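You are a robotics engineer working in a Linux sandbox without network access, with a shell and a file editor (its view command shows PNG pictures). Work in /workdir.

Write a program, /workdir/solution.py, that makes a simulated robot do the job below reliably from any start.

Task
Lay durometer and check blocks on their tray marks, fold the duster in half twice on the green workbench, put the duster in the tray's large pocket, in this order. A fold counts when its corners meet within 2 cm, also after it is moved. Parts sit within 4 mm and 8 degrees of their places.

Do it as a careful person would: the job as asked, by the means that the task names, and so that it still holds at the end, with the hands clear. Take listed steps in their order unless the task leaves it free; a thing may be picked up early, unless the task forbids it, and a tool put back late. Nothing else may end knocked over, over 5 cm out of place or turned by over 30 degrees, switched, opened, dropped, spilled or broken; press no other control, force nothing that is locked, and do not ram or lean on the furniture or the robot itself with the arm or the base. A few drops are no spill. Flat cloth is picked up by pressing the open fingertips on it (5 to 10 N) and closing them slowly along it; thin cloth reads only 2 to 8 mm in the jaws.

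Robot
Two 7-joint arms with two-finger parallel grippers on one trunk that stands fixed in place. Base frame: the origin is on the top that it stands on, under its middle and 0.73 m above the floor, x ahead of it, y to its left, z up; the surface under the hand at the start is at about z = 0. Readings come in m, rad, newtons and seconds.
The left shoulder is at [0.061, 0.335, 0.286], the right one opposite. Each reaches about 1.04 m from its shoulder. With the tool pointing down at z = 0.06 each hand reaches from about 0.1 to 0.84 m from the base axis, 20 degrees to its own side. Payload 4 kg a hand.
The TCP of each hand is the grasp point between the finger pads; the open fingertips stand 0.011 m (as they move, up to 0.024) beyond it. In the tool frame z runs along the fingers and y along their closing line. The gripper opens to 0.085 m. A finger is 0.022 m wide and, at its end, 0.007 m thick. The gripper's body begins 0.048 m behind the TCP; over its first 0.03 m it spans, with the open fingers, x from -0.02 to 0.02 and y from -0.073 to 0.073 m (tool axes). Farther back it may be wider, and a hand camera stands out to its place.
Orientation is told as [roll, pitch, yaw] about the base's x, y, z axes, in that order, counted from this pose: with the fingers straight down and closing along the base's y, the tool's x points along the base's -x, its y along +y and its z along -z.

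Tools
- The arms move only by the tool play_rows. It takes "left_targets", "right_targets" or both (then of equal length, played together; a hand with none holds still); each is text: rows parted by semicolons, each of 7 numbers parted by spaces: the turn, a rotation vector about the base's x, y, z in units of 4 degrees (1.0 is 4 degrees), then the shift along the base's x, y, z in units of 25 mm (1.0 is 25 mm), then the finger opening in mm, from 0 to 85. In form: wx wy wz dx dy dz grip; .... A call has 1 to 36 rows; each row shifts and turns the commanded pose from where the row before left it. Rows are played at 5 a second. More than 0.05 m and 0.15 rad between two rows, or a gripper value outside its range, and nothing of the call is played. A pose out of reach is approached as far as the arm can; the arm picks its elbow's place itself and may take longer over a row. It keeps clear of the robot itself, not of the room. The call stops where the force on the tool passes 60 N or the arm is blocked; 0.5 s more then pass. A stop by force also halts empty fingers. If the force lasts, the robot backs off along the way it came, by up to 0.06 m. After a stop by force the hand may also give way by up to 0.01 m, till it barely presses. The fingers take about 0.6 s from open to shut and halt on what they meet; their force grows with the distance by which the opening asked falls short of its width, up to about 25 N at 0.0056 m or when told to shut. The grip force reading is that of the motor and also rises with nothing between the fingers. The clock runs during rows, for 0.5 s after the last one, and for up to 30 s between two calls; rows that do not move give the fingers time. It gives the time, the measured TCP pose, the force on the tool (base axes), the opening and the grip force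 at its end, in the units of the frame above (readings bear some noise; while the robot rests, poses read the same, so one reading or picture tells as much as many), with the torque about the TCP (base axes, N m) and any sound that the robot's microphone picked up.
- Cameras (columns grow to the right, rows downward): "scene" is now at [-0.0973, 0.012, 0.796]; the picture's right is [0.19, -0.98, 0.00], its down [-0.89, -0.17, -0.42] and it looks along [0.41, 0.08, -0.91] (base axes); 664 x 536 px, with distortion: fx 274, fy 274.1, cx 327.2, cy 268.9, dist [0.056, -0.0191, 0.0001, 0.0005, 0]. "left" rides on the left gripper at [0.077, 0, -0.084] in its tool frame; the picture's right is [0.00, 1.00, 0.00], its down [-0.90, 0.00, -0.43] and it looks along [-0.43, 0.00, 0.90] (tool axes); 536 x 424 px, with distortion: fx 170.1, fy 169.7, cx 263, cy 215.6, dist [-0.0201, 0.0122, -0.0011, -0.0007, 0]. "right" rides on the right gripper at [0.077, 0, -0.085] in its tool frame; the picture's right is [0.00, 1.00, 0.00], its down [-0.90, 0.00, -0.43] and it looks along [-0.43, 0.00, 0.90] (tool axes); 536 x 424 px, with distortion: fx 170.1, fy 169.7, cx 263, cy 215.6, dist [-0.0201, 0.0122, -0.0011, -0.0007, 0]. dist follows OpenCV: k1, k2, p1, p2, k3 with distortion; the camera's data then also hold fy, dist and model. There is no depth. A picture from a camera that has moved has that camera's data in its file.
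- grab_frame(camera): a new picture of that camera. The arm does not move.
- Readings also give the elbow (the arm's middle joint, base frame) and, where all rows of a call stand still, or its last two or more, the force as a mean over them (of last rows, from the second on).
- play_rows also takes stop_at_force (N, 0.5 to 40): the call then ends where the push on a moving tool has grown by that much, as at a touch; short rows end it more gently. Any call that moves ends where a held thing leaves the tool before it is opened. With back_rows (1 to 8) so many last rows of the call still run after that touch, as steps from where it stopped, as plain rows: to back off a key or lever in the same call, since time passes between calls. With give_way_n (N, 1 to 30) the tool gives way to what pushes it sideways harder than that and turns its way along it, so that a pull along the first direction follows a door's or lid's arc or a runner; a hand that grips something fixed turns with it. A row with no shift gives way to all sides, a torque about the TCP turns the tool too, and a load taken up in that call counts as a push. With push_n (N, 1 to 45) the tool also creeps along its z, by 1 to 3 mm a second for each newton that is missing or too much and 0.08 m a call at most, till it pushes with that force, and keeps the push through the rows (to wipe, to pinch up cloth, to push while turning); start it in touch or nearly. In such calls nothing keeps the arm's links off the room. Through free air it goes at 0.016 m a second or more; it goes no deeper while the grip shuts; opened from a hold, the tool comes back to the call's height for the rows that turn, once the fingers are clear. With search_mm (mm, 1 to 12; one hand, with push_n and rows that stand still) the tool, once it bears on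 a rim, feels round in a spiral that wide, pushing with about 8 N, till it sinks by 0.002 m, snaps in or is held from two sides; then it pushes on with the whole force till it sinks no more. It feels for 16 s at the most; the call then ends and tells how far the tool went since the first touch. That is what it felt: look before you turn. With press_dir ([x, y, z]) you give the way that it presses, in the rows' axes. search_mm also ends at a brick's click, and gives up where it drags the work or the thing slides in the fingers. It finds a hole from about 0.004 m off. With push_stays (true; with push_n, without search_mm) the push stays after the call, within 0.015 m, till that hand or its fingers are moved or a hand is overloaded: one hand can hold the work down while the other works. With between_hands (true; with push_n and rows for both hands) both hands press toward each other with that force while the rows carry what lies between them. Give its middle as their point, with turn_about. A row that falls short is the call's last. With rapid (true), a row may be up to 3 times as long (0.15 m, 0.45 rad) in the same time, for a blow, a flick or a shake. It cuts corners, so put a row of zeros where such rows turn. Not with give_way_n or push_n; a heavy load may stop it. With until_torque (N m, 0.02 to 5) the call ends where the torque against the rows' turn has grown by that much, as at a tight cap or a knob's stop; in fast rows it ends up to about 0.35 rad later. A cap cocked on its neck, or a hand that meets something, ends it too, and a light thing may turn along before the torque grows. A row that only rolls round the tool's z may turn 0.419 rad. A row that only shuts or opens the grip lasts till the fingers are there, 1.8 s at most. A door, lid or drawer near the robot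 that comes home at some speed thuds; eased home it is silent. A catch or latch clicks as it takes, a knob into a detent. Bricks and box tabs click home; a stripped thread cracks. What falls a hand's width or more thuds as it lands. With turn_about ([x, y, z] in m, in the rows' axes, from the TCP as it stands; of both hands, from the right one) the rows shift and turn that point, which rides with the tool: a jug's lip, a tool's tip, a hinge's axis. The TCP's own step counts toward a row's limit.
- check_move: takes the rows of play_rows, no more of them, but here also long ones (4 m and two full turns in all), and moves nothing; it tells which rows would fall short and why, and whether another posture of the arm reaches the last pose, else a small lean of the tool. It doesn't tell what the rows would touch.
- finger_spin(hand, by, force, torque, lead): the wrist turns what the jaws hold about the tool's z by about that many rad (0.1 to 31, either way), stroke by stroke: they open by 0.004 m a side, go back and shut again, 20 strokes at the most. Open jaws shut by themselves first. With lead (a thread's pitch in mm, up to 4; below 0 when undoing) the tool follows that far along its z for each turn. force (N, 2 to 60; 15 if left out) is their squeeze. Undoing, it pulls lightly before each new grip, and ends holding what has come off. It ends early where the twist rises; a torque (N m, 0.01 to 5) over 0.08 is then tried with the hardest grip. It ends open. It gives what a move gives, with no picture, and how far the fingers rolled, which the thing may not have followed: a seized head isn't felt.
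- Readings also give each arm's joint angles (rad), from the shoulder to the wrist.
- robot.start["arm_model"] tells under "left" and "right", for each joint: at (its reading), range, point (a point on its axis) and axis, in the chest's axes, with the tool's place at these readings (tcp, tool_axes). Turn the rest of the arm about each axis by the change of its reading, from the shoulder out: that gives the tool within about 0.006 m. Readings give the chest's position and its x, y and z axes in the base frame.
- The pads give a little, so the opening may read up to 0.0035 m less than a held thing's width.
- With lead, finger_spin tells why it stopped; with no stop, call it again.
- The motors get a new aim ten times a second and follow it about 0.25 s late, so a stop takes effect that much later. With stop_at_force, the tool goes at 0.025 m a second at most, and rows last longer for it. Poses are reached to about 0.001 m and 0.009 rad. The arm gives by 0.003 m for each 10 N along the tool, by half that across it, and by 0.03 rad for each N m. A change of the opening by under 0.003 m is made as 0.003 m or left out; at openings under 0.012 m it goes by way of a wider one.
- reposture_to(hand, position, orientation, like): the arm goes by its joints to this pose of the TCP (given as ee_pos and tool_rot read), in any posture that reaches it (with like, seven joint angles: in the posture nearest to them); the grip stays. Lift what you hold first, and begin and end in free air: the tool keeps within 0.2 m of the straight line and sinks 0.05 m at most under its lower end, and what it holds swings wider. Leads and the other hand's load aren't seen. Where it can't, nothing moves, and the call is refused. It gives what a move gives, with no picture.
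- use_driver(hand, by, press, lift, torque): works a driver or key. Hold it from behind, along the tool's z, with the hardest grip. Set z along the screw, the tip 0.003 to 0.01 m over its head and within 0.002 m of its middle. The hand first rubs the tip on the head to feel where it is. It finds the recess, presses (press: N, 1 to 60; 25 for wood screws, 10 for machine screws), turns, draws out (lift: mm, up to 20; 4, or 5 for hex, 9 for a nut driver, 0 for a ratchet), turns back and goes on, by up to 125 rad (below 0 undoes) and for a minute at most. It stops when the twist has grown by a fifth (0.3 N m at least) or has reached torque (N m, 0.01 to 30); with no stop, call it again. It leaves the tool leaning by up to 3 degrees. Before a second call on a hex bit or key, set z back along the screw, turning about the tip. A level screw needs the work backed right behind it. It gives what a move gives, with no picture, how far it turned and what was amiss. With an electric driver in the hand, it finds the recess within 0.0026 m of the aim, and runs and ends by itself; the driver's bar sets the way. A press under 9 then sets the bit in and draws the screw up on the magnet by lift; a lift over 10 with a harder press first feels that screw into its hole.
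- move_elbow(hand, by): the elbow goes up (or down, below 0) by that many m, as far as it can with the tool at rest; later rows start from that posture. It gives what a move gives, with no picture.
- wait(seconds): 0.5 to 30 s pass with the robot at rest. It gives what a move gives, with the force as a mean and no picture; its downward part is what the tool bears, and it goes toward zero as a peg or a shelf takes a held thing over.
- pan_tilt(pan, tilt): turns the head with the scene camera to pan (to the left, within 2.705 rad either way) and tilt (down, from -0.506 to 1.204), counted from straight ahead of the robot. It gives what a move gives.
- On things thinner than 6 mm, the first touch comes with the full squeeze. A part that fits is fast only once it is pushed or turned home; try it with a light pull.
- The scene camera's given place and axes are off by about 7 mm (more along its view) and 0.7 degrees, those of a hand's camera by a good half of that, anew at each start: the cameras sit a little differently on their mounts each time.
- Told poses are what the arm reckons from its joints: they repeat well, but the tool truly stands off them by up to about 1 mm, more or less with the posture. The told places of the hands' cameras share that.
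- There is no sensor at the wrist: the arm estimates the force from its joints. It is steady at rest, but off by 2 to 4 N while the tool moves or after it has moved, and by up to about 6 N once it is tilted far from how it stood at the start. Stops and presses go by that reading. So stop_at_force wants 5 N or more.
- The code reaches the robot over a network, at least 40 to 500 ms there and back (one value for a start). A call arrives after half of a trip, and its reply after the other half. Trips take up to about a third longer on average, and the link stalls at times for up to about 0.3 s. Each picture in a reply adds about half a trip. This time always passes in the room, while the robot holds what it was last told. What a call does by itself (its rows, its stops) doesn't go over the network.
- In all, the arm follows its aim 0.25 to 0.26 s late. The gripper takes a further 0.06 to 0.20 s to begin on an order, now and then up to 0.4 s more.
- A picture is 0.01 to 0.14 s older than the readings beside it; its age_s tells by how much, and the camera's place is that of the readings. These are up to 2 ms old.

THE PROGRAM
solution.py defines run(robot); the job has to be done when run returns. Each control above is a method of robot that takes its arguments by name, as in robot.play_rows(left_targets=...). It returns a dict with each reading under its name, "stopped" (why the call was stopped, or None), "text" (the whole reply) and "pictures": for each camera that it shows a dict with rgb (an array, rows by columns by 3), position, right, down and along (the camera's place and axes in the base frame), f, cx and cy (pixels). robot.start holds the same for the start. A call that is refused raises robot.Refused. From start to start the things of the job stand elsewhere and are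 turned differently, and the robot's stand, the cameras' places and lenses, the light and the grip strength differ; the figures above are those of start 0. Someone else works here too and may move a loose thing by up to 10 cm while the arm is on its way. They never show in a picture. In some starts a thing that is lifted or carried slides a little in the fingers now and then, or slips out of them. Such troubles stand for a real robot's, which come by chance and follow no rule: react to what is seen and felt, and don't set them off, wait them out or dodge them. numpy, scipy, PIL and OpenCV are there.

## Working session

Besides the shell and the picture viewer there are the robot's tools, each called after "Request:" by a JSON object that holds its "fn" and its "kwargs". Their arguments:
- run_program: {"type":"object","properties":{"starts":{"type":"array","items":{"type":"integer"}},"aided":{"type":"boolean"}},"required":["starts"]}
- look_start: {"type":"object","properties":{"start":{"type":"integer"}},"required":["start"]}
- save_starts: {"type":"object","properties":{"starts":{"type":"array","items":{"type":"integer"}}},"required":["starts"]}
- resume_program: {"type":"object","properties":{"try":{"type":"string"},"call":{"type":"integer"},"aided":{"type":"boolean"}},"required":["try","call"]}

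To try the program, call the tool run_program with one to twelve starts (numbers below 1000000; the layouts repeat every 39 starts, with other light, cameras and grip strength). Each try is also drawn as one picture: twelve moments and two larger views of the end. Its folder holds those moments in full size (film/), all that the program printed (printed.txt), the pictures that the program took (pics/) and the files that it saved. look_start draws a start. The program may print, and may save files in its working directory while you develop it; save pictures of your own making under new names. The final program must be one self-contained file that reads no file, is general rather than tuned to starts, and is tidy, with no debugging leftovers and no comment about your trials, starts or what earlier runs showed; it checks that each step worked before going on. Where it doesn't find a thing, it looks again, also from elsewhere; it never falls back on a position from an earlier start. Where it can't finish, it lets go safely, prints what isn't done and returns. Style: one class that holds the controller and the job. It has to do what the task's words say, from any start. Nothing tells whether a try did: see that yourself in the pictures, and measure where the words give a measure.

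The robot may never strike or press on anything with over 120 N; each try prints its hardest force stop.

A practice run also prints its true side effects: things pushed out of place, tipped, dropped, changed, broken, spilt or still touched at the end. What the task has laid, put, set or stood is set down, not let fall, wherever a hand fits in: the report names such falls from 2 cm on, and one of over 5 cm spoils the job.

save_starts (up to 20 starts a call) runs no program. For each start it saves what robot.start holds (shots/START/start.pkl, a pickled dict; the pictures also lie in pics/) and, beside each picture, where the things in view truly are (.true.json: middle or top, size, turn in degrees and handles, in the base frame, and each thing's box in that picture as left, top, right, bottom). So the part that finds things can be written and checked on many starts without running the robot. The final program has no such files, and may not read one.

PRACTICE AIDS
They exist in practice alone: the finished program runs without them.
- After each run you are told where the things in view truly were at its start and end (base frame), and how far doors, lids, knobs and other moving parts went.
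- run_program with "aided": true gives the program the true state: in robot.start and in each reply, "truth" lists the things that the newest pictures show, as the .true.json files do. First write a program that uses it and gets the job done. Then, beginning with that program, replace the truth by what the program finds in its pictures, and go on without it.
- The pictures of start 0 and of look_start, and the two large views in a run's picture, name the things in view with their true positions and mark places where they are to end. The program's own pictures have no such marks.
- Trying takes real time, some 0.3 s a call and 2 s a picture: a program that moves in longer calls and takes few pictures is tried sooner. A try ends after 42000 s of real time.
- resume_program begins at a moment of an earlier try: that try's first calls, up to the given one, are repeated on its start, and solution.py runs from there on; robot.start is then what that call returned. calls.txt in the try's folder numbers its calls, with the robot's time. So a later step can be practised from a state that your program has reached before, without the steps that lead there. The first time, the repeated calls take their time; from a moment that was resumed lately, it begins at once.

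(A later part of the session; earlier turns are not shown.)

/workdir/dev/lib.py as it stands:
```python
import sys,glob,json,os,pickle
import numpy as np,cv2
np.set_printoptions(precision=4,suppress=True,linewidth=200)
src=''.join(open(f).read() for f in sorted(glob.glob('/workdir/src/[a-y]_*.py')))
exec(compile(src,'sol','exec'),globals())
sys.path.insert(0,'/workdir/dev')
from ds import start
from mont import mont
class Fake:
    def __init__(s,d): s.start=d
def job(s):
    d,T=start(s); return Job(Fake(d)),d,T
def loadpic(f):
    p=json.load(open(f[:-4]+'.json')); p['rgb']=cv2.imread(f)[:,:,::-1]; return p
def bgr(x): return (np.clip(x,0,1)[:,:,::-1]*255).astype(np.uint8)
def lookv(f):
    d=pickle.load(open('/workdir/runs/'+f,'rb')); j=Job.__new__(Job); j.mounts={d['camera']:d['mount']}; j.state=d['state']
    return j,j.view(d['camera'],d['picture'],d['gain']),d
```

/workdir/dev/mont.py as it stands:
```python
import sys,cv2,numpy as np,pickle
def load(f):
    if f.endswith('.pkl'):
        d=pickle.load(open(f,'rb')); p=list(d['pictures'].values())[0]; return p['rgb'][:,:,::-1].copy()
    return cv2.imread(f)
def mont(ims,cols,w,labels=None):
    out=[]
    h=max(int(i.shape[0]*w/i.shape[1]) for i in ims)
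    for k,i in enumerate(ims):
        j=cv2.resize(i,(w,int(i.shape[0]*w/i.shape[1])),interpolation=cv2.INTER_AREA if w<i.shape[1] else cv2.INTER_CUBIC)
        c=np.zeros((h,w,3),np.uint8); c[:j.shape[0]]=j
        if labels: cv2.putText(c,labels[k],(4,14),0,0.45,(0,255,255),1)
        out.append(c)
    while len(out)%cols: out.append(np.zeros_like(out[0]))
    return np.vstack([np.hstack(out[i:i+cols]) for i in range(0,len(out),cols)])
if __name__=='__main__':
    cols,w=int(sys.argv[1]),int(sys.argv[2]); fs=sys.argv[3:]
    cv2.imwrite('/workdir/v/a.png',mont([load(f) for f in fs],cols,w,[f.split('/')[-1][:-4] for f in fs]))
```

```bash
cd /workdir; cat src/h_fold.py; cat src/c_motion.py
```

```text
    # --------------------------------------------------------------- folding

    def slide(self, spots, *stations):
        """Presses on the duster at the spots and takes it along. A station tells their middle and how far it has turned."""
        middle, opening = np.mean(list(spots.values()), axis=0), 70.0 / len(spots)

        def pins(centre, turn):
            return {hand: Pinch(centre + (spot - middle) @ frame(turn), LEVEL, PI + turn - stations[-1][1] / len(spots), opening)
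                    for hand, spot in spots.items()}

        first = pins(middle, 0.0)
        self.travel({**self.parking("left"), **{hand: self.jaws(hand, pin, opening, 0.045) for hand, pin in first.items()}})
        heights = self.press(first, 0.025)
        path = [(pins(*station), 0.002) for station in stations] + [(pins(*stations[-1]), lift) for lift in (0.003, 0.012, 0.05)]
        self.move({hand: [self.jaws(hand, pin[hand], opening, heights[hand] + lift) for pin, lift in path] for hand in spots},
                  step=0.02, pressing=True)

    def shift_sheet(self, tips, beyond):
        """Slides the spread duster until its far corners are so far beyond the bench's far edge."""
        across = tips["left"] - tips["right"]
        middle = (tips["left"] + tips["right"]) / 2 + 0.06 * normal(unit(across))
        self.slide({hand: middle + SENSE[hand] * 0.35 * across for hand in HANDS},
                   (np.array([self.far_edge + beyond - 0.06, self.workplace()]), PI / 2 - heading(across)))

    def turn_strip(self, strip):
        """Turns the strip by a quarter, so that its right end hangs over the bench's edge."""
        aside, beyond = (strip.half[1] - 0.06) * normal(towards(strip.angle)), STRIP_OVERHANG - strip.half[1]
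        path = [(-0.18, 0.3), (-0.2, 0.65), (-0.205, 1.0), (-0.19, 1.3), (-0.17, PI / 2), (beyond, PI / 2)]
        self.slide({hand: strip.middle + SENSE[hand] * aside for hand in HANDS},
                   *[(np.array([self.far_edge + ahead, self.workplace()]), turn - strip.angle) for ahead, turn in path])

    def turn_packet(self, packet):
        """Turns the folded duster by a quarter, so that its loose corners hang over the bench's edge."""
        self.slide({"right": packet.middle}, *[(np.array([self.far_edge + ahead, self.workplace()]), -PI / 2 - packet.angle)
                                               for ahead in (-0.15, PACKET_OVERHANG - packet.half[1])])

    def sideways(self, hand, tip, slant, roll=0.0, splay=None, opening=0.0):
        """The waypoint of a hand that points in from its own side, with its lower fingertip here. It splays so as to reach."""
        for swing in sorted(SPLAY + np.linspace(-0.6, 0.6, 13), key=lambda angle: abs(angle - SPLAY)) if splay is None else [splay]:
            tilt, yaw = -slant * normal(towards(-SENSE[hand] * (PI / 2 + swing))), PI - SENSE[hand] * (swing + roll)
            axes = attitude(yaw, tilt)
            position = tip + axes[:, 1] * np.sign(axes[2, 1]) * opening / 2000 - axes[:, 2] * tip_depth(opening)
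            if self.strain(hand, position, tilt) == 0:
                break
        return way(position, yaw, opening, tilt)

    def overhang(self, hand, guess):
        """Where the duster's side runs over the bench's far edge, and whether its corner curls up, so that it looks short."""
        edge = self.outline(self.look(hand), guess, 0.12, 0.001)
        side = np.median([SENSE[hand] * (SENSE[hand] * edge[np.abs(edge[:, 0] - self.far_edge + inside) < 0.002, 1]).max()
                          for inside in np.arange(0.002, 0.019, 0.004)])
        corner, hem = (edge[np.abs(edge[:, 1] - side) < band, 0].max() - self.far_edge for band in (0.008, 0.035))
        if not 0.008 < hem < 0.046:
            raise Setback("its corner does not hang over the bench's edge")
        return Flank(side, corner < min(0.01, hem - 0.009))

    def scoop(self, flanks, paths, **options):
        """Moves the hands beside the bench's edge, on paths that count from there and from the duster's sides."""
        x = self.far_edge + CLEARANCE
        self.move({hand: [self.sideways(hand, np.array([x + out, flank.y - SENSE[hand] * inside, z]), SLANT, 0.0, SPLAY, opening)
                          for out, inside, z, opening in paths[hand]] for hand, flank in flanks.items()}, **options)

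    def clamp(self, width, sweeps=(0.0, 0.0)):
        """Takes the two corners that hang over the bench's far edge by their faces."""
        for sweep in sweeps:
            self.travel({hand: self.viewpoint(hand, point, 0.09, PI)
                         for hand, point in self.abreast(self.far_edge + 0.09, self.workplace(), max(width, 0.2)).items()})
            guesses = self.abreast(self.far_edge, self.workplace(), width)
            flanks = {hand: self.overhang(hand, guess) for hand, guess in guesses.items()}
            span = flanks["left"].y - flanks["right"].y
            if abs(span - width) > 0.025:
                raise Setback("its corners do not lie flat at the bench's edge")
            paths = {hand: clamp_path(sweep, flank.curled) for hand, flank in flanks.items()}
            self.scoop(flanks, paths, step=[0.045, 0.03, 0.02] + [0.007] * 6, hold=2)
            if all(self.has_cloth(hand) for hand in HANDS):
                return Clamp(flanks["left"].y - span / 2, span - 2 * BITE - 0.003)
            self.scoop(flanks, {hand: path[-4::-1] for hand, path in paths.items()}, step=0.02)
        raise Setback("its corners were not caught")

    def clamped(self, points, height, *stance):
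        return {hand: self.sideways(hand, at(point, height), *stance) for hand, point in points.items()}

    def lead(self, clamp, *stations, **options):
        """Takes the clamped corners along. A station tells their place beyond the bench's edge, their height and the stance."""
        self.convey(*[self.clamped(self.abreast(self.far_edge + ahead, clamp.y, clamp.span), *rest) for ahead, *rest in stations],
                    pressing=True, **options)

    def lower_corners(self, clamp, ahead, forward, curl=None):
        """The tips of the corners that lie about so far from the bench's edge and point this way, or None if they aren't flat.

        A single layer's corner may curl back from its hem by so much. It stretches somewhat when something is laid on it.
        """
        width, tips = clamp.span + 2 * BITE, {}
        for hand, guess in self.abreast(self.far_edge + ahead, clamp.y, width).items():
            edge, outward = self.outline(self.look(hand), guess, 0.12, 0.001), np.array([forward, SENSE[hand]])
            tips[hand] = tip = tip_of(edge[distance(edge, guess) < 0.065], -unit(outward))
            if curl:
                short = edge[distance(edge, tip) < 0.075, 0].max() - tip[0]
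                if short > curl or not is_pointed(edge, tip):
                    return None
                tips[hand] = tip + outward * short / 2
        return tips if abs(distance(*tips.values()) - width) < 0.025 else None

    def lay_on(self, clamp, tips, excess, height, stance, opening):
        """Sets the clamped corners, which reach so far ahead of the fingers, down on these places, and draws the fingers out."""
        forward = np.sign(math.cos(stance[1]))
        points = {hand: tip - (forward * excess, SENSE[hand] * BITE) for hand, tip in tips.items()}
        middle = (points["left"] + points["right"]) / 2
        reach = min(distance(*points.values()), clamp.span) / 2
        points = {hand: middle + reach * unit(point - middle) for hand, point in points.items()}
        short = {hand: point - (forward * 0.012, 0.0) for hand, point in points.items()}
        self.convey(self.clamped(short, height + 0.03, *stance), self.clamped(points, height, *stance), step=0.015, pressing=True)
        outward = {hand: towards(SENSE[hand] * (PI / 2 - stance[2])) for hand in HANDS}
        self.move({hand: [self.sideways(hand, at(point + out * outward[hand], height + rise), *stance, opening)
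                          for out, rise in ((0.0, 0.0), (0.0, 0.0), (0.015, 0.004), (0.03, 0.012), (0.04, 0.06))]
                   for hand, point in points.items()}, step=0.012, pressing=True)

    def draw_in(self, clamp, *stations):
        """Hangs the clamped duster up, draws it in over the bench's edge and on through the stations."""
        self.lead(clamp, (0.025, 0.2, SLANT, 1.0), (0.04, 0.345, SLANT, 1.2), hold=2)
        self.lead(clamp, (0.04, 0.25, SLANT, 1.3), (-0.08, 0.175, SLANT, 1.3), *stations)

    def fold_sheet(self, curl):
        """Takes the duster by its far corners, and lays its upper half back on the lower one.

        If the lower corners curl too much, it is laid out flat instead, so that they can be smoothed.
        """
        clamp = self.clamp(SIDE, (0.005, 0.002))
        self.lead(clamp, (0.018, 0.04, SLANT, 0.3, SPLAY))
        self.draw_in(clamp, (-0.255, 0.155, SLANT, 1.3))
        self.lead(clamp, (-0.19, 0.145, SLANT, 1.1), (-0.13, 0.085, SLANT, 0.5), step=0.025)
        tips = self.lower_corners(clamp, -0.05, 1, curl)
        if tips is None:
            self.draw_in(clamp, (-0.19, 0.135, SLANT, 1.3), (-0.27, 0.085, 0.9, 1.8, 0.5))
            near = self.abreast(max(self.far_edge - 0.375, 0.175), clamp.y, SIDE)
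            self.lay_on(clamp, near, 0.005, 0.015, (0.8, 2.1, 0.6), 30.0)
            raise Setback("its lower corners do not lie flat")
        self.lay_on(clamp, tips, -0.002, 0.01, (0.8, 0.0, SPLAY), 16.0)

    def fold_strip(self):
        """Lays the strip's far end over onto its near end."""
        clamp = self.clamp(SIDE / 2)
        self.lead(clamp, (-0.005, 0.035, SLANT, 0.3, SPLAY), (-0.067, 0.088, SLANT, 0.8, 0.2), (-0.137, 0.13, SLANT, 1.3, 0.3),
                  (-0.197, 0.115, 0.95, 1.8, 0.4), (-0.242, 0.08, 0.8, 2.1, 0.5), step=0.025)
        tips = self.lower_corners(clamp, STRIP_OVERHANG - SIDE, -1)
        if tips is None:
            raise Setback("its near end does not lie flat")
        self.lay_on(clamp, tips, 0.011, 0.011, (0.65, 2.4, 0.5), 30.0)

    def checked(self, view, edge, z, length, loose):
        """The loose corners of a folded duster meet only if it has the right size, fills it and shows no creases near them."""
        sheet = sheet_of(edge)
        if (np.abs(2 * sheet.half - (SIDE / 2, length)).max() > 0.013 or max(corner.blunt for corner in sheet.corners) > 0.022
                or creasing(view, edge, z, [sheet.corners[k].tip for k in loose]) > 5.5):
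            raise Setback("its corners do not meet")
        return sheet

    def folded(self, inside, length, height, loose):
        """The folded duster that lies about so far from the bench's edge, as seen from this height."""
        near = np.array([self.far_edge - inside, self.workplace()])
        view = self.look_at("right", near, height, PI, 0.057)
        return self.checked(view, self.outline(view, near, 0.32, 0.0015), 0.001, length, loose)

    def lift_in(self):
        """Hangs the folded duster up by its far corners and lays it into the pocket."""
        clamp, pocket = self.clamp(SIDE / 2, (0.003, 0.0)), self.in_tray(POCKET)
        self.lead(clamp, (0.018, 0.04, SLANT, 0.3, SPLAY), (-0.04, 0.2, 0.8, 1.1))
        clamp, ahead = clamp._replace(y=pocket[1]), pocket[0] - self.far_edge
        self.lead(clamp, (ahead - 0.095, 0.22, 0.8, 1.2), hold=2)
        self.lead(clamp, (ahead - 0.105, 0.175, 0.8, 1.2), (ahead - 0.027, 0.097, 0.7, 0.7), step=0.025)
        tips = self.abreast(pocket[0] + SIDE / 4, pocket[1], SIDE / 2)
        self.lay_on(clamp, tips, 0.023, POCKET_FLOOR + 0.012, (0.55, 0.0, SPLAY), 24.0)
        view = self.look_at("left", pocket, 0.2, ahead=0.06)
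        edge = self.outline_in_tray(view)
        if edge is None or outside(edge, self.pocket_outline()).max() > 0.005:
            raise Setback("it does not lie in the pocket")
        self.checked(view, edge, 0.015, SIDE / 2, [FAR_LEFT])
class Job:
    def __init__(self, robot):
        self.robot = robot
        self.state = dict(robot.start)
        self.grip = {hand: min(85.0, 1000 * robot.start[hand + "_width"]) for hand in HANDS}
        self.aim = {}
        self.mounts = {camera: np.zeros(6) for camera in robot.start["pictures"]}
        self.gains = {camera: self.balance(camera, picture) for camera, picture in robot.start["pictures"].items()}
        self.calibrated = set()
        self.bench = self.far_edge = self.tray = self.heap = self.sight = self.hold = None
        self.places, self.finger_side = {}, {}

    # ------------------------------------------------------------------ arms

    def position(self, hand):
        return np.array(self.state[hand + "_ee_pos"])

    def width(self, hand):
        return self.state[hand + "_width"]

    def azimuth(self, hand, point):
        return heading(np.asarray(point)[:2] - SHOULDER[hand][:2])

    def radius(self, hand, point):
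        return distance(point, SHOULDER[hand])

    def pose(self, hand):
        """Position, yaw and lean. The yaw is unwrapped so that it follows the last joint."""
        turn = Rotation.from_euler("xyz", self.state[hand + "_tool_rot"]).as_matrix()
        tilt = unit(np.cross(UP, turn[:, 2])) * math.acos(min(1.0, turn[2, 2]))
        yaw = heading((Rotation.from_rotvec(-tilt).as_matrix() @ turn)[:, 0])
        position = self.position(hand)
        azimuth = self.azimuth(hand, position)
        forearm = heading(position + TOOL * turn[:, 2] - self.state[hand + "_elbow"])
        roll = self.state[hand + "_joint angles"][6]
        guess = PI + azimuth + wrap(forearm - azimuth) + (-roll if hand == "left" else roll)
        guess = self.aim[hand][3] if hand in self.aim and turn[2, 2] < 0.9 else guess
        return np.array([*position, guess + wrap(yaw - guess), tilt[0], tilt[1]])

    def easy_yaw(self, hand, point):
        """The yaw at which the last joint is in the middle of its range."""
        return self.azimuth(hand, point) + PI + (-0.35 if hand == "left" else 0.35)

    def yaw_for(self, hand, point, yaw, period=PI):
        """Of the equivalent yaws, one well within the wrist's range and near the present one."""
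        easy, now = self.easy_yaw(hand, point), self.pose(hand)[3]
        choices = [yaw + k * period for k in range(-8, 9)]
        return min(choices, key=lambda y: abs(y - now) + 20 * max(0.0, abs(y - easy) - 2.15))

    def strain(self, hand, position, tilt):
        """How far the wrist is outside the range that the arm reaches with ease, 0 inside."""
        along = attitude(0.0, tilt)[:, 2]
        wrist = np.asarray(position) - TOOL * along - SHOULDER[hand]
        level, span = math.hypot(wrist[0], wrist[1]), np.linalg.norm(wrist)
        bend = (span ** 2 + FOREARM ** 2 - UPPER_ARM ** 2) / (2 * span * FOREARM)
        slope = math.atan2(wrist[2], level) - math.acos(np.clip(bend, -1, 1))
        forearm = at(unit(wrist[:2]) * math.cos(slope), math.sin(slope))
        kink = math.acos(np.clip(forearm @ along, -1, 1))
        return max(0.0, 0.262 - span, span - 0.70, 0.2 * (kink - 1.85))

    def lean(self, hand, position, axis=None):
        """The least lean about the given level axis (else away from the shoulder) that reaches."""
        if axis is None:
            axis = -normal(towards(self.azimuth(hand, position)))
        tilts = [sign * angle * axis for angle in np.arange(0, 1.0, 0.02) for sign in (1, -1)]
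        strains = []
        for tilt in tilts:
            strains.append(self.strain(hand, position[:3], tilt))
            if strains[-1] == 0:
                break
        return tilts[int(np.argmin(strains))]

    def move(self, paths, step=0.045, turn=0.135, hold=0, pressing=False, **options):
        """Takes the hands through their waypoints together. True if they came to the last ones.

        A hand that presses on something lags its aim, so its rows count from that aim.
        """
        paths = {hand: path if isinstance(path, list) else [path] for hand, path in paths.items()}
        aim = {hand: self.aim[hand] if pressing else self.pose(hand) for hand in paths}
        rows = {hand: [] for hand in paths}
        for k in range(max(len(path) for path in paths.values())):
            goals, count = {}, 1
            for hand, path in paths.items():
                goal = aim[hand].copy()
                if k < len(path):
                    position, yaw, grip, tilt = path[k]
                    goal[:3] = goal[:3] if position is None else position
                    goal[3] = goal[3] if yaw is None else yaw
                    if tilt is not None or position is not None:
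                        goal[4:] = self.lean(hand, goal) if tilt is None else tilt
                    self.grip[hand] = self.grip[hand] if grip is None else grip
                goals[hand], change = goal, goal - aim[hand]
                length = step[k] if isinstance(step, list) else step
                count = max(count, math.ceil(np.linalg.norm(change[:3]) / length),
                            math.ceil(np.linalg.norm(change[3:]) / turn))
            for hand, goal in goals.items():
                poses = np.linspace(aim[hand], goal, count + 1)
                for a, b in zip(poses, poses[1:]):
                    spin = Rotation.from_matrix(attitude(b[3], b[4:]) @ attitude(a[3], a[4:]).T).as_rotvec()
                    rows[hand].append([*np.degrees(spin) / 4, *(b[:3] - a[:3]) / 0.025, self.grip[hand]])
                aim[hand] = goal
        for hand in rows:
            rows[hand] += [[0] * 6 + [self.grip[hand]]] * hold
        self.aim.update(aim)
        return self.play(rows, **options) and all(self.arrived(hand) for hand in paths)

    def play(self, rows, **options):
        for first in range(0, len(next(iter(rows.values()))), 36):
            targets = {hand + "_targets": ";".join(" ".join("%.4f" % v for v in row) for row in part[first:first + 36])
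                       for hand, part in rows.items()}
            self.state.update(self.robot.play_rows(**targets, **options))
            if self.state["stopped"]:
                return False
        return True

    def arrived(self, hand):
        miss = self.pose(hand) - self.aim[hand]
        return np.linalg.norm(miss[:3]) < 0.008 and np.abs(miss[3:]).max() < 0.06

    def line(self, hand, start, goal, yaw_from, yaw_to):
        """Positions and yaws along a straight line, on which the last joint turns evenly."""
        points = np.linspace(start, goal, math.ceil(distance(start, goal) / 0.09) + 2)[:, :3]
        twists = np.linspace(yaw_from - self.easy_yaw(hand, start), yaw_to - self.easy_yaw(hand, goal), len(points))
        return [(point, self.easy_yaw(hand, point) + twist) for point, twist in zip(points, twists)][1:]

    def travel(self, goals):
        """Takes empty hands to their waypoints, above everything that lies on the bench."""
        paths = {}
        for hand, (position, yaw, grip, tilt) in goals.items():
            now = self.pose(hand)
            floor = CRUISE if distance(now, position) > 0.12 else min(CRUISE, position[2])
            start, end = at(now, max(now[2], floor)), at(position, max(position[2], floor))
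            stations = self.line(hand, start, end, now[3], now[3] if yaw is None else yaw)[:-1]
            paths[hand] = [way(start, tilt=now[4:])] * int(start[2] > now[2] + 0.035)
            paths[hand] += [way(point, turn, grip) for point, turn in stations] + [way(position, yaw, grip, tilt)]
        arrived = not paths or self.move(paths, step=0.049, turn=0.145, hold=1)
        for hand in paths:
            if self.position(hand)[2] > 0.2:
                self.raise_elbow(hand)
        return arrived

    def raise_elbow(self, hand):
        """Restores the usual posture, elbow above the line to the hand, if the arm has drifted from it."""
        joints, position = self.state[hand + "_joint angles"], self.position(hand)
        if joints[1] < -0.2 or abs(joints[2]) > 1.1:
            azimuth = self.azimuth(hand, position)
            roll = (self.pose(hand)[3] - PI - azimuth) * (-1 if hand == "left" else 1)
            try:
                self.state.update(self.robot.reposture_to(
                    hand=hand, position=position.tolist(), orientation=self.state[hand + "_tool_rot"],
                    like=[-azimuth, 0.4, 0.0, joints[3], 0.0, 1.0, roll]))
            except self.robot.Refused as refusal:
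                print("the %s arm keeps its posture: %s" % (hand, refusal))

    def twist(self, hand):
        return self.pose(hand)[3] - self.easy_yaw(hand, self.position(hand))

    def parking(self, *hands):
        """Waypoints out of the way, for those of the hands that are not there yet."""
        return {hand: way(PARKING[hand], self.easy_yaw(hand, PARKING[hand]) + np.clip(self.twist(hand), -1.5, 1.5))
                for hand in hands if np.linalg.norm(self.position(hand) - PARKING[hand]) > 0.02}
```

View /workdir/runs/072_start2053/film.png

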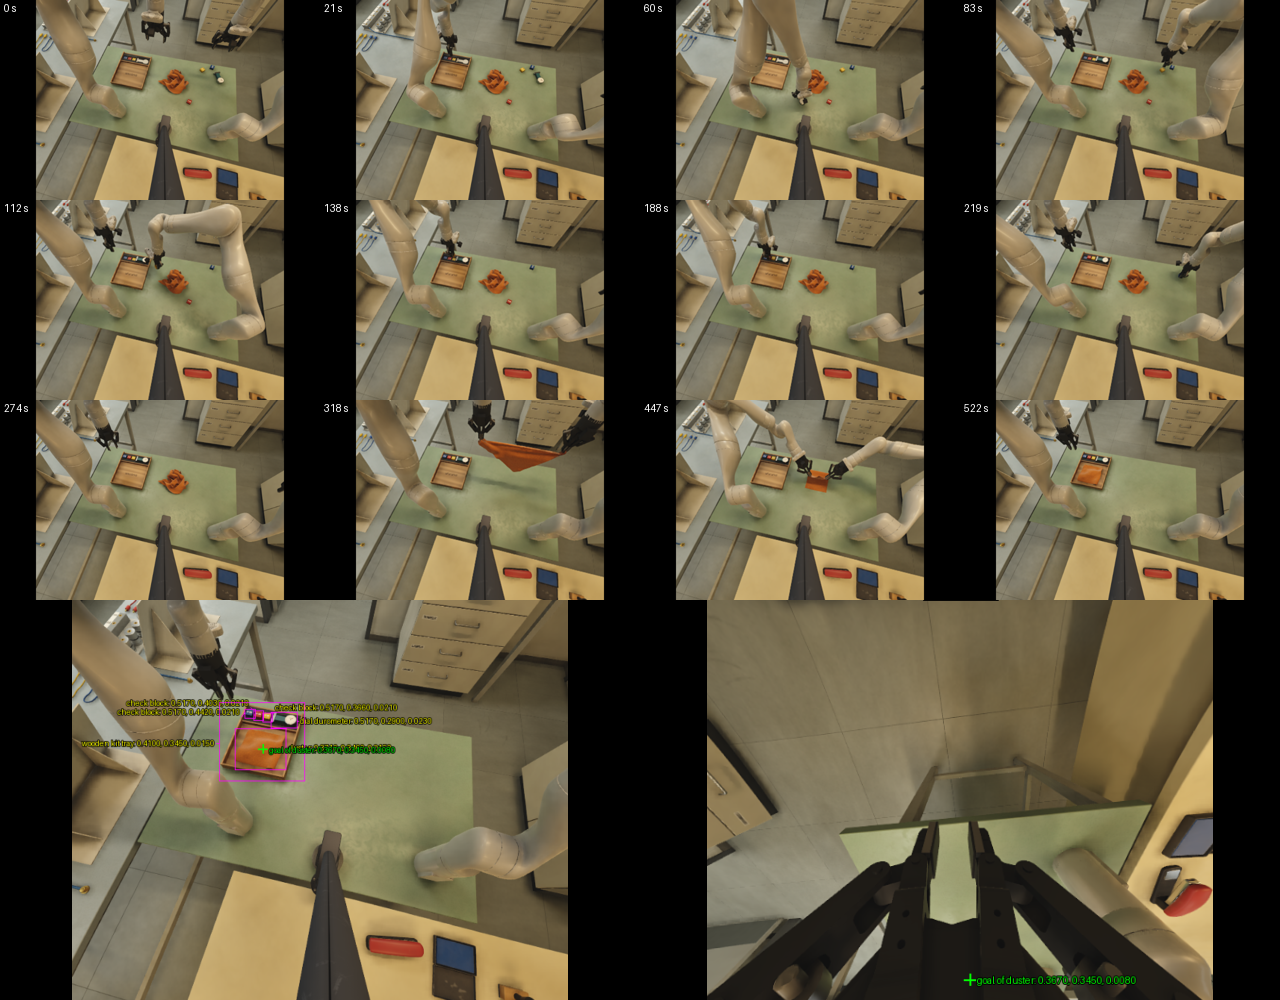

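```bash
cd /workdir/dev; cat t81.py; cat pv.py; cat rawv.py; ls ../runs/072_start2053 ../runs/072_start2053/film; ls ../runs/072_start2053/pics | tail -40; tail -45 ../runs/072_start2053/calls.txt | cut -c1-200
```

```text
import sys; sys.argv=['',"x",0,0,0,0] if len(sys.argv)<2 else sys.argv
A=sys.argv[1:]; sys.argv=['','x','0','0','0','0']
from pv import *
ims=[];lab=[]
for run in A:
    j=clean(run)
    for f in sorted(glob.glob('/workdir/runs/%s/pics/*.png'%run)):
        v=getv(j,f)
        try:
            if f.endswith('right.png') and (abs(v.place[2]-.284)<.004 or abs(v.place[2]-.234)<.004) and int(os.path.basename(f)[:3])>100 and abs(v.place[1]-j.workplace())<.02:
                e=j.outline(v,np.array([v.place[0],j.workplace()]),.32,.0015); z=.001; loose=[0,3] if v.place[2]>.26 else [1]
            elif f.endswith('left.png') and abs(v.place[2]-.284)<.01 and v.place[1]>j.tray_side():
                e=j.outline_in_tray(v); z=.015; loose=[0]
                if e is None: continue
            else: continue
        except Setback: continue
        s=sheet_of(e); print(run,os.path.basename(f),(2000*s.half).round(),[round(1000*c.blunt) for c in s.corners],'%.1f'%creasing(v,e,z,[s.corners[k].tip for k in loose]))
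        for k in loose:
            p=plan_view(v,s.corners[k].tip+.05*s.corners[k].inward,.066,z,.0005); ims.append(bgr(p.rgb[::-1,::-1]).copy()); lab.append(run[9:]+' '+os.path.basename(f)[:5])
cv2.imwrite('/workdir/v/a.png',mont(ims,6,264,lab))
# pv.py RUN_start first last cols w [filter]: montage of a clean run's pictures as plan views
from lib import *
run,a,b,cols,w=sys.argv[1],*map(int,sys.argv[2:6])
def clean(run):
    P={c:loadpic('/workdir/runs/%s/pics/000_%s.png'%(run,c)) for c in ('scene','left','right')}
    for p in P.values():
        for k in ('position','right','down','along'): p[k]=np.array(p[k])
    j=Job(Fake(dict(pictures=P,left_width=.085,right_width=.085))); v=j.view('scene',P['scene'],j.gains['scene']); j.find_bench(v); j.find_tray(v); return j
def getv(j,f):
    c=f[:-4].split('_')[-1]; p=loadpic(f); p['position']=np.array(p['position']); return j.view(c,p,j.gains[c])
if __name__=='__main__':
    j=clean(run); ims=[];lab=[]
    for f in sorted(glob.glob('/workdir/runs/%s/pics/*.png'%run)):
        n=int(os.path.basename(f)[:3])
        if not a<=n<=b: continue
        v=getv(j,f)
        if len(sys.argv)>6 and not eval(sys.argv[6]): continue
        p=plan_view(v,(0.36,j.workplace()-0.04),(0.26,0.30),0.002,0.6/w)
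        ims.append(bgr(p.rgb[::-1,::-1]).copy()); lab.append(os.path.basename(f)[:5])
    cv2.imwrite('/workdir/v/a.png',mont(ims,cols,w,lab))
# rawv.py RUN cols w x0 y0 x1 y1 n... : crops of a clean run's raw pictures
import sys,glob,cv2,os
from mont import mont
run=sys.argv[1]; cols,w,x0,y0,x1,y1=map(int,sys.argv[2:8]); ims=[];lab=[]
for n in sys.argv[8:]:
    f=glob.glob('/workdir/runs/%s/pics/%03d_*.png'%(run,int(n)))[0]; im=cv2.imread(f)[y0:y1,x0:x1]
    ims.append(cv2.resize(im,(w,round(w*im.shape[0]/im.shape[1])),interpolation=cv2.INTER_CUBIC)); lab.append(os.path.basename(f)[:5])
cv2.imwrite('/workdir/v/a.png',mont(ims,cols,w,lab))
../runs/072_start2053:
calls.txt
film
film.png
pics
printed.txt
solution.py

../runs/072_start2053/film:
00_0s.png
01_21s.png
02_60s.png
03_83s.png
04_112s.png
05_138s.png
06_188s.png
07_219s.png
08_274s.png
09_318s.png
10_447s.png
11_522s.png
202_right.json
202_right.png
204_right.json
204_right.png
214_right.json
214_right.png
216_left.json
216_left.png
217_right.json
217_right.png
223_right.json
223_right.png
228_left.json
228_left.png
229_right.json
229_right.png
236_left.json
236_left.png
237_right.json
237_right.png
241_right.json
241_right.png
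247_left.json
247_left.png
248_right.json
248_right.png
252_left.json
252_left.png
253_right.json
253_right.png
258_left.json
258_left.png
261_right.json
261_right.png
266_left.json
266_left.png
267_right.json
267_right.png
277_left.json
277_left.png
195 389.8 s grab_frame
196 396.6 s play_rows
197 398.1 s play_rows
198 401.6 s play_rows
199 405.3 s play_rows
200 408.0 s play_rows
201 408.4 s grab_frame
202 409.1 s grab_frame
203 411.8 s play_rows
204 414.9 s play_rows
205 418.9 s play_rows
206 419.3 s grab_frame
207 423.4 s play_rows
208 425.3 s play_rows
209 430.6 s play_rows
210 434.1 s play_rows
211 434.5 s grab_frame
212 435.2 s grab_frame
213 441.3 s play_rows
214 446.6 s play_rows
215 447.1 s grab_frame
216 447.8 s grab_frame
217 450.4 s play_rows
218 453.7 s play_rows
219 460.4 s play_rows
220 467.0 s reposture_to
221 467.4 s grab_frame
222 472.4 s play_rows
223 472.8 s grab_frame
224 476.8 s play_rows
225 478.7 s play_rows
226 483.8 s play_rows
227 487.5 s play_rows
228 488.0 s grab_frame
229 488.6 s grab_frame
230 495.5 s play_rows
231 498.4 s play_rows
232 502.5 s play_rows
233 504.8 s play_rows
234 507.7 s play_rows
235 511.0 s play_rows
236 517.1 s play_rows
237 519.2 s reposture_to
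238 519.6 s grab_frame
239 522.2 s play_rows
```

```bash
cd /workdir/dev; python rawv.py 072_start2053 4 400 0 0 536 424 214 223 241 248 253 258 261 266 267 277 247 252
```

```text
(no output)
```

View /workdir/v/a.png

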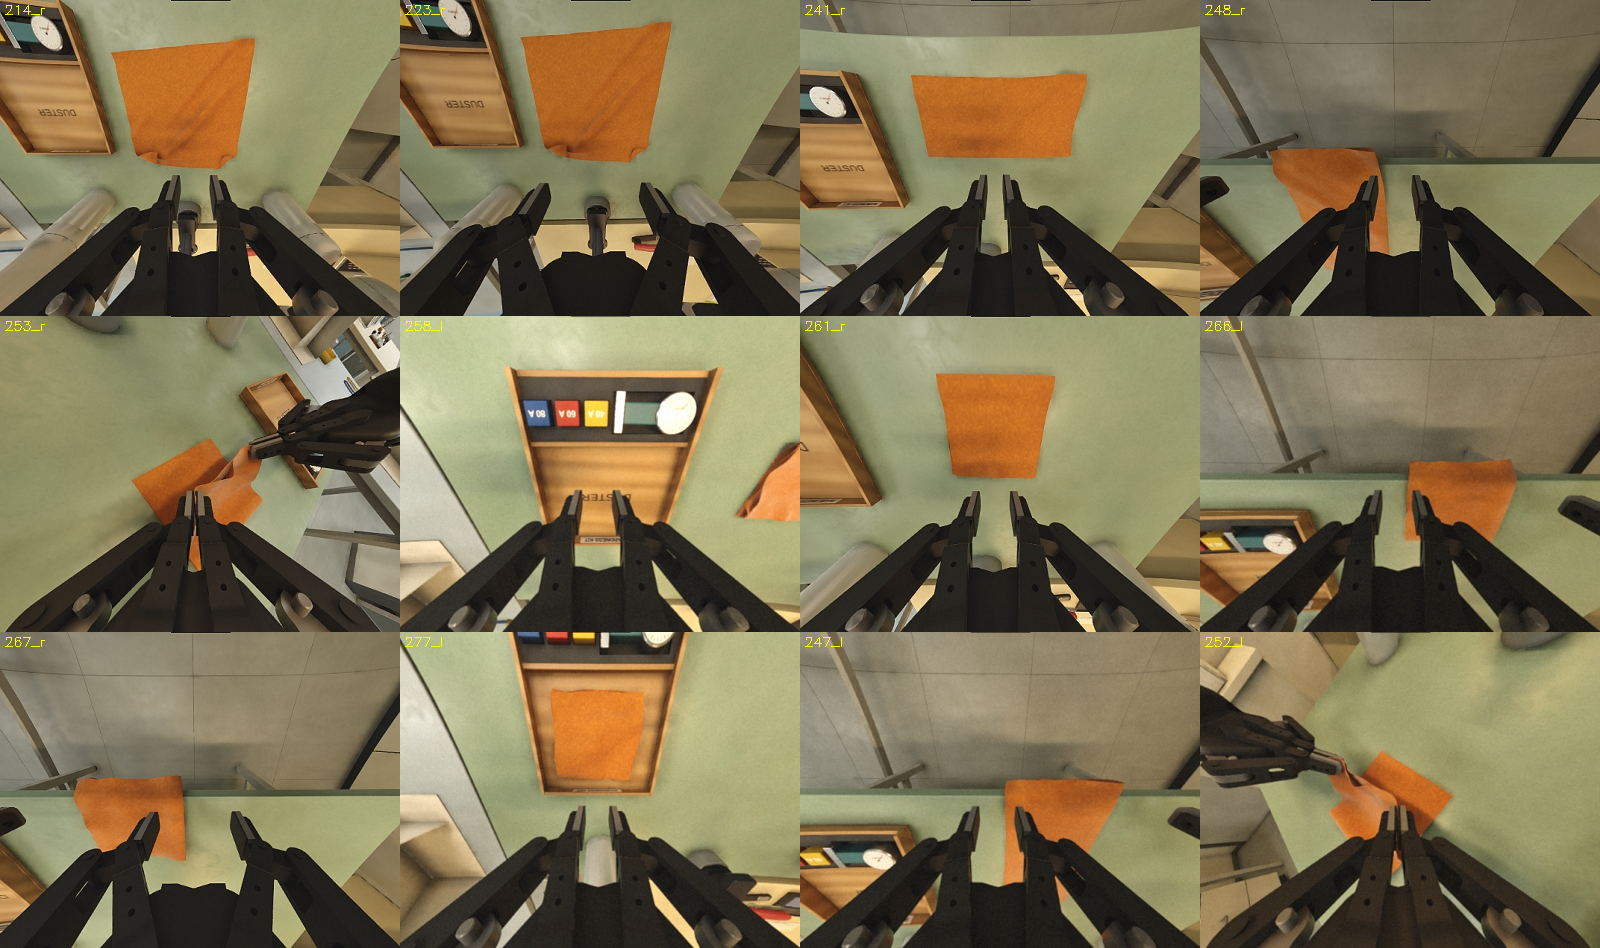

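```bash
cd /workdir; diff <(cat dev/src_071/[a-y]_*.py) solution.py; cat runs/072_start2035/calls.txt | awk '{print $4}' | sort | uniq -c; grep -n reposture runs/072_start2035/calls.txt | head -40 | tr '\n' ';'
```

```text
52c52,53
< # The hem of a single layer droops, so it overhangs less, and by another length at each attempt.
---
> # The hem of a single layer droops, so it overhangs least, and by another length at each attempt. The packet overhangs
> # most, so that its inner layers are caught too.
55,57c56,57
< OVERHANG, CLEARANCE, BITE = 0.026, 0.015, 0.024
< HEM_OVERHANGS = (0.021, 0.018, 0.024)
< SLANT, SPLAY = 1.05, 0.1
---
> HEM_OVERHANGS, STRIP_OVERHANG, PACKET_OVERHANG = (0.021, 0.018, 0.024), 0.026, 0.032
> SLANT, SPLAY, CLEARANCE, BITE = 1.05, 0.1, 0.015, 0.024
1516c1516
<         aside, beyond = (strip.half[1] - 0.06) * normal(towards(strip.angle)), OVERHANG - strip.half[1]
---
>         aside, beyond = (strip.half[1] - 0.06) * normal(towards(strip.angle)), STRIP_OVERHANG - strip.half[1]
1524c1524
<                                                for ahead in (-0.15, OVERHANG - packet.half[1])])
---
>                                                for ahead in (-0.15, PACKET_OVERHANG - packet.half[1])])
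1542c1542
<         if not 0.008 < hem < 0.042:
---
>         if not 0.008 < hem < 0.046:
1595c1595,1596
<         points = {hand: tip - (excess, SENSE[hand] * BITE) for hand, tip in tips.items()}
---
>         forward = np.sign(math.cos(stance[1]))
>         points = {hand: tip - (forward * excess, SENSE[hand] * BITE) for hand, tip in tips.items()}
1599c1600
<         short = {hand: point - (math.copysign(0.012, excess), 0.0) for hand, point in points.items()}
---
>         short = {hand: point - (forward * 0.012, 0.0) for hand, point in points.items()}
1624c1625
<             self.lay_on(clamp, near, -0.005, 0.015, (0.8, 2.1, 0.6), 30.0)
---
>             self.lay_on(clamp, near, 0.005, 0.015, (0.8, 2.1, 0.6), 30.0)
1626c1627
<         self.lay_on(clamp, tips, 0.002, 0.01, (0.8, 0.0, SPLAY), 16.0)
---
>         self.lay_on(clamp, tips, -0.002, 0.01, (0.8, 0.0, SPLAY), 16.0)
1633c1634
<         tips = self.lower_corners(clamp, OVERHANG - SIDE, -1)
---
>         tips = self.lower_corners(clamp, STRIP_OVERHANG - SIDE, -1)
1636c1637
<         self.lay_on(clamp, tips, -0.011, 0.011, (0.65, 2.4, 0.5), 30.0)
---
>         self.lay_on(clamp, tips, 0.011, 0.011, (0.65, 2.4, 0.5), 30.0)
1654c1655
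<         clamp, pocket = self.clamp(SIDE / 2), self.in_tray(POCKET)
---
>         clamp, pocket = self.clamp(SIDE / 2, (0.003, 0.0)), self.in_tray(POCKET)
1658c1659
<         self.lead(clamp, (ahead - 0.105, 0.18, 0.8, 1.2), (ahead - 0.025, 0.1, 0.7, 0.7), step=0.025)
---
>         self.lead(clamp, (ahead - 0.105, 0.175, 0.8, 1.2), (ahead - 0.027, 0.097, 0.7, 0.7), step=0.025)
1660c1661
<         self.lay_on(clamp, tips, 0.018, POCKET_FLOOR + 0.012, (0.55, 0.0, SPLAY), 24.0)
---
>         self.lay_on(clamp, tips, 0.023, POCKET_FLOOR + 0.012, (0.55, 0.0, SPLAY), 24.0)
    239 grab_frame
    561 play_rows
      7 reposture_to
536:536 1041.9 s reposture_to;574:574 1128.3 s reposture_to;612:612 1215.9 s reposture_to;659:659 1327.9 s reposture_to;697:697 1418.8 s reposture_to;772:772 1607.5 s reposture_to;807:807 1693.1 s reposture_to;
```

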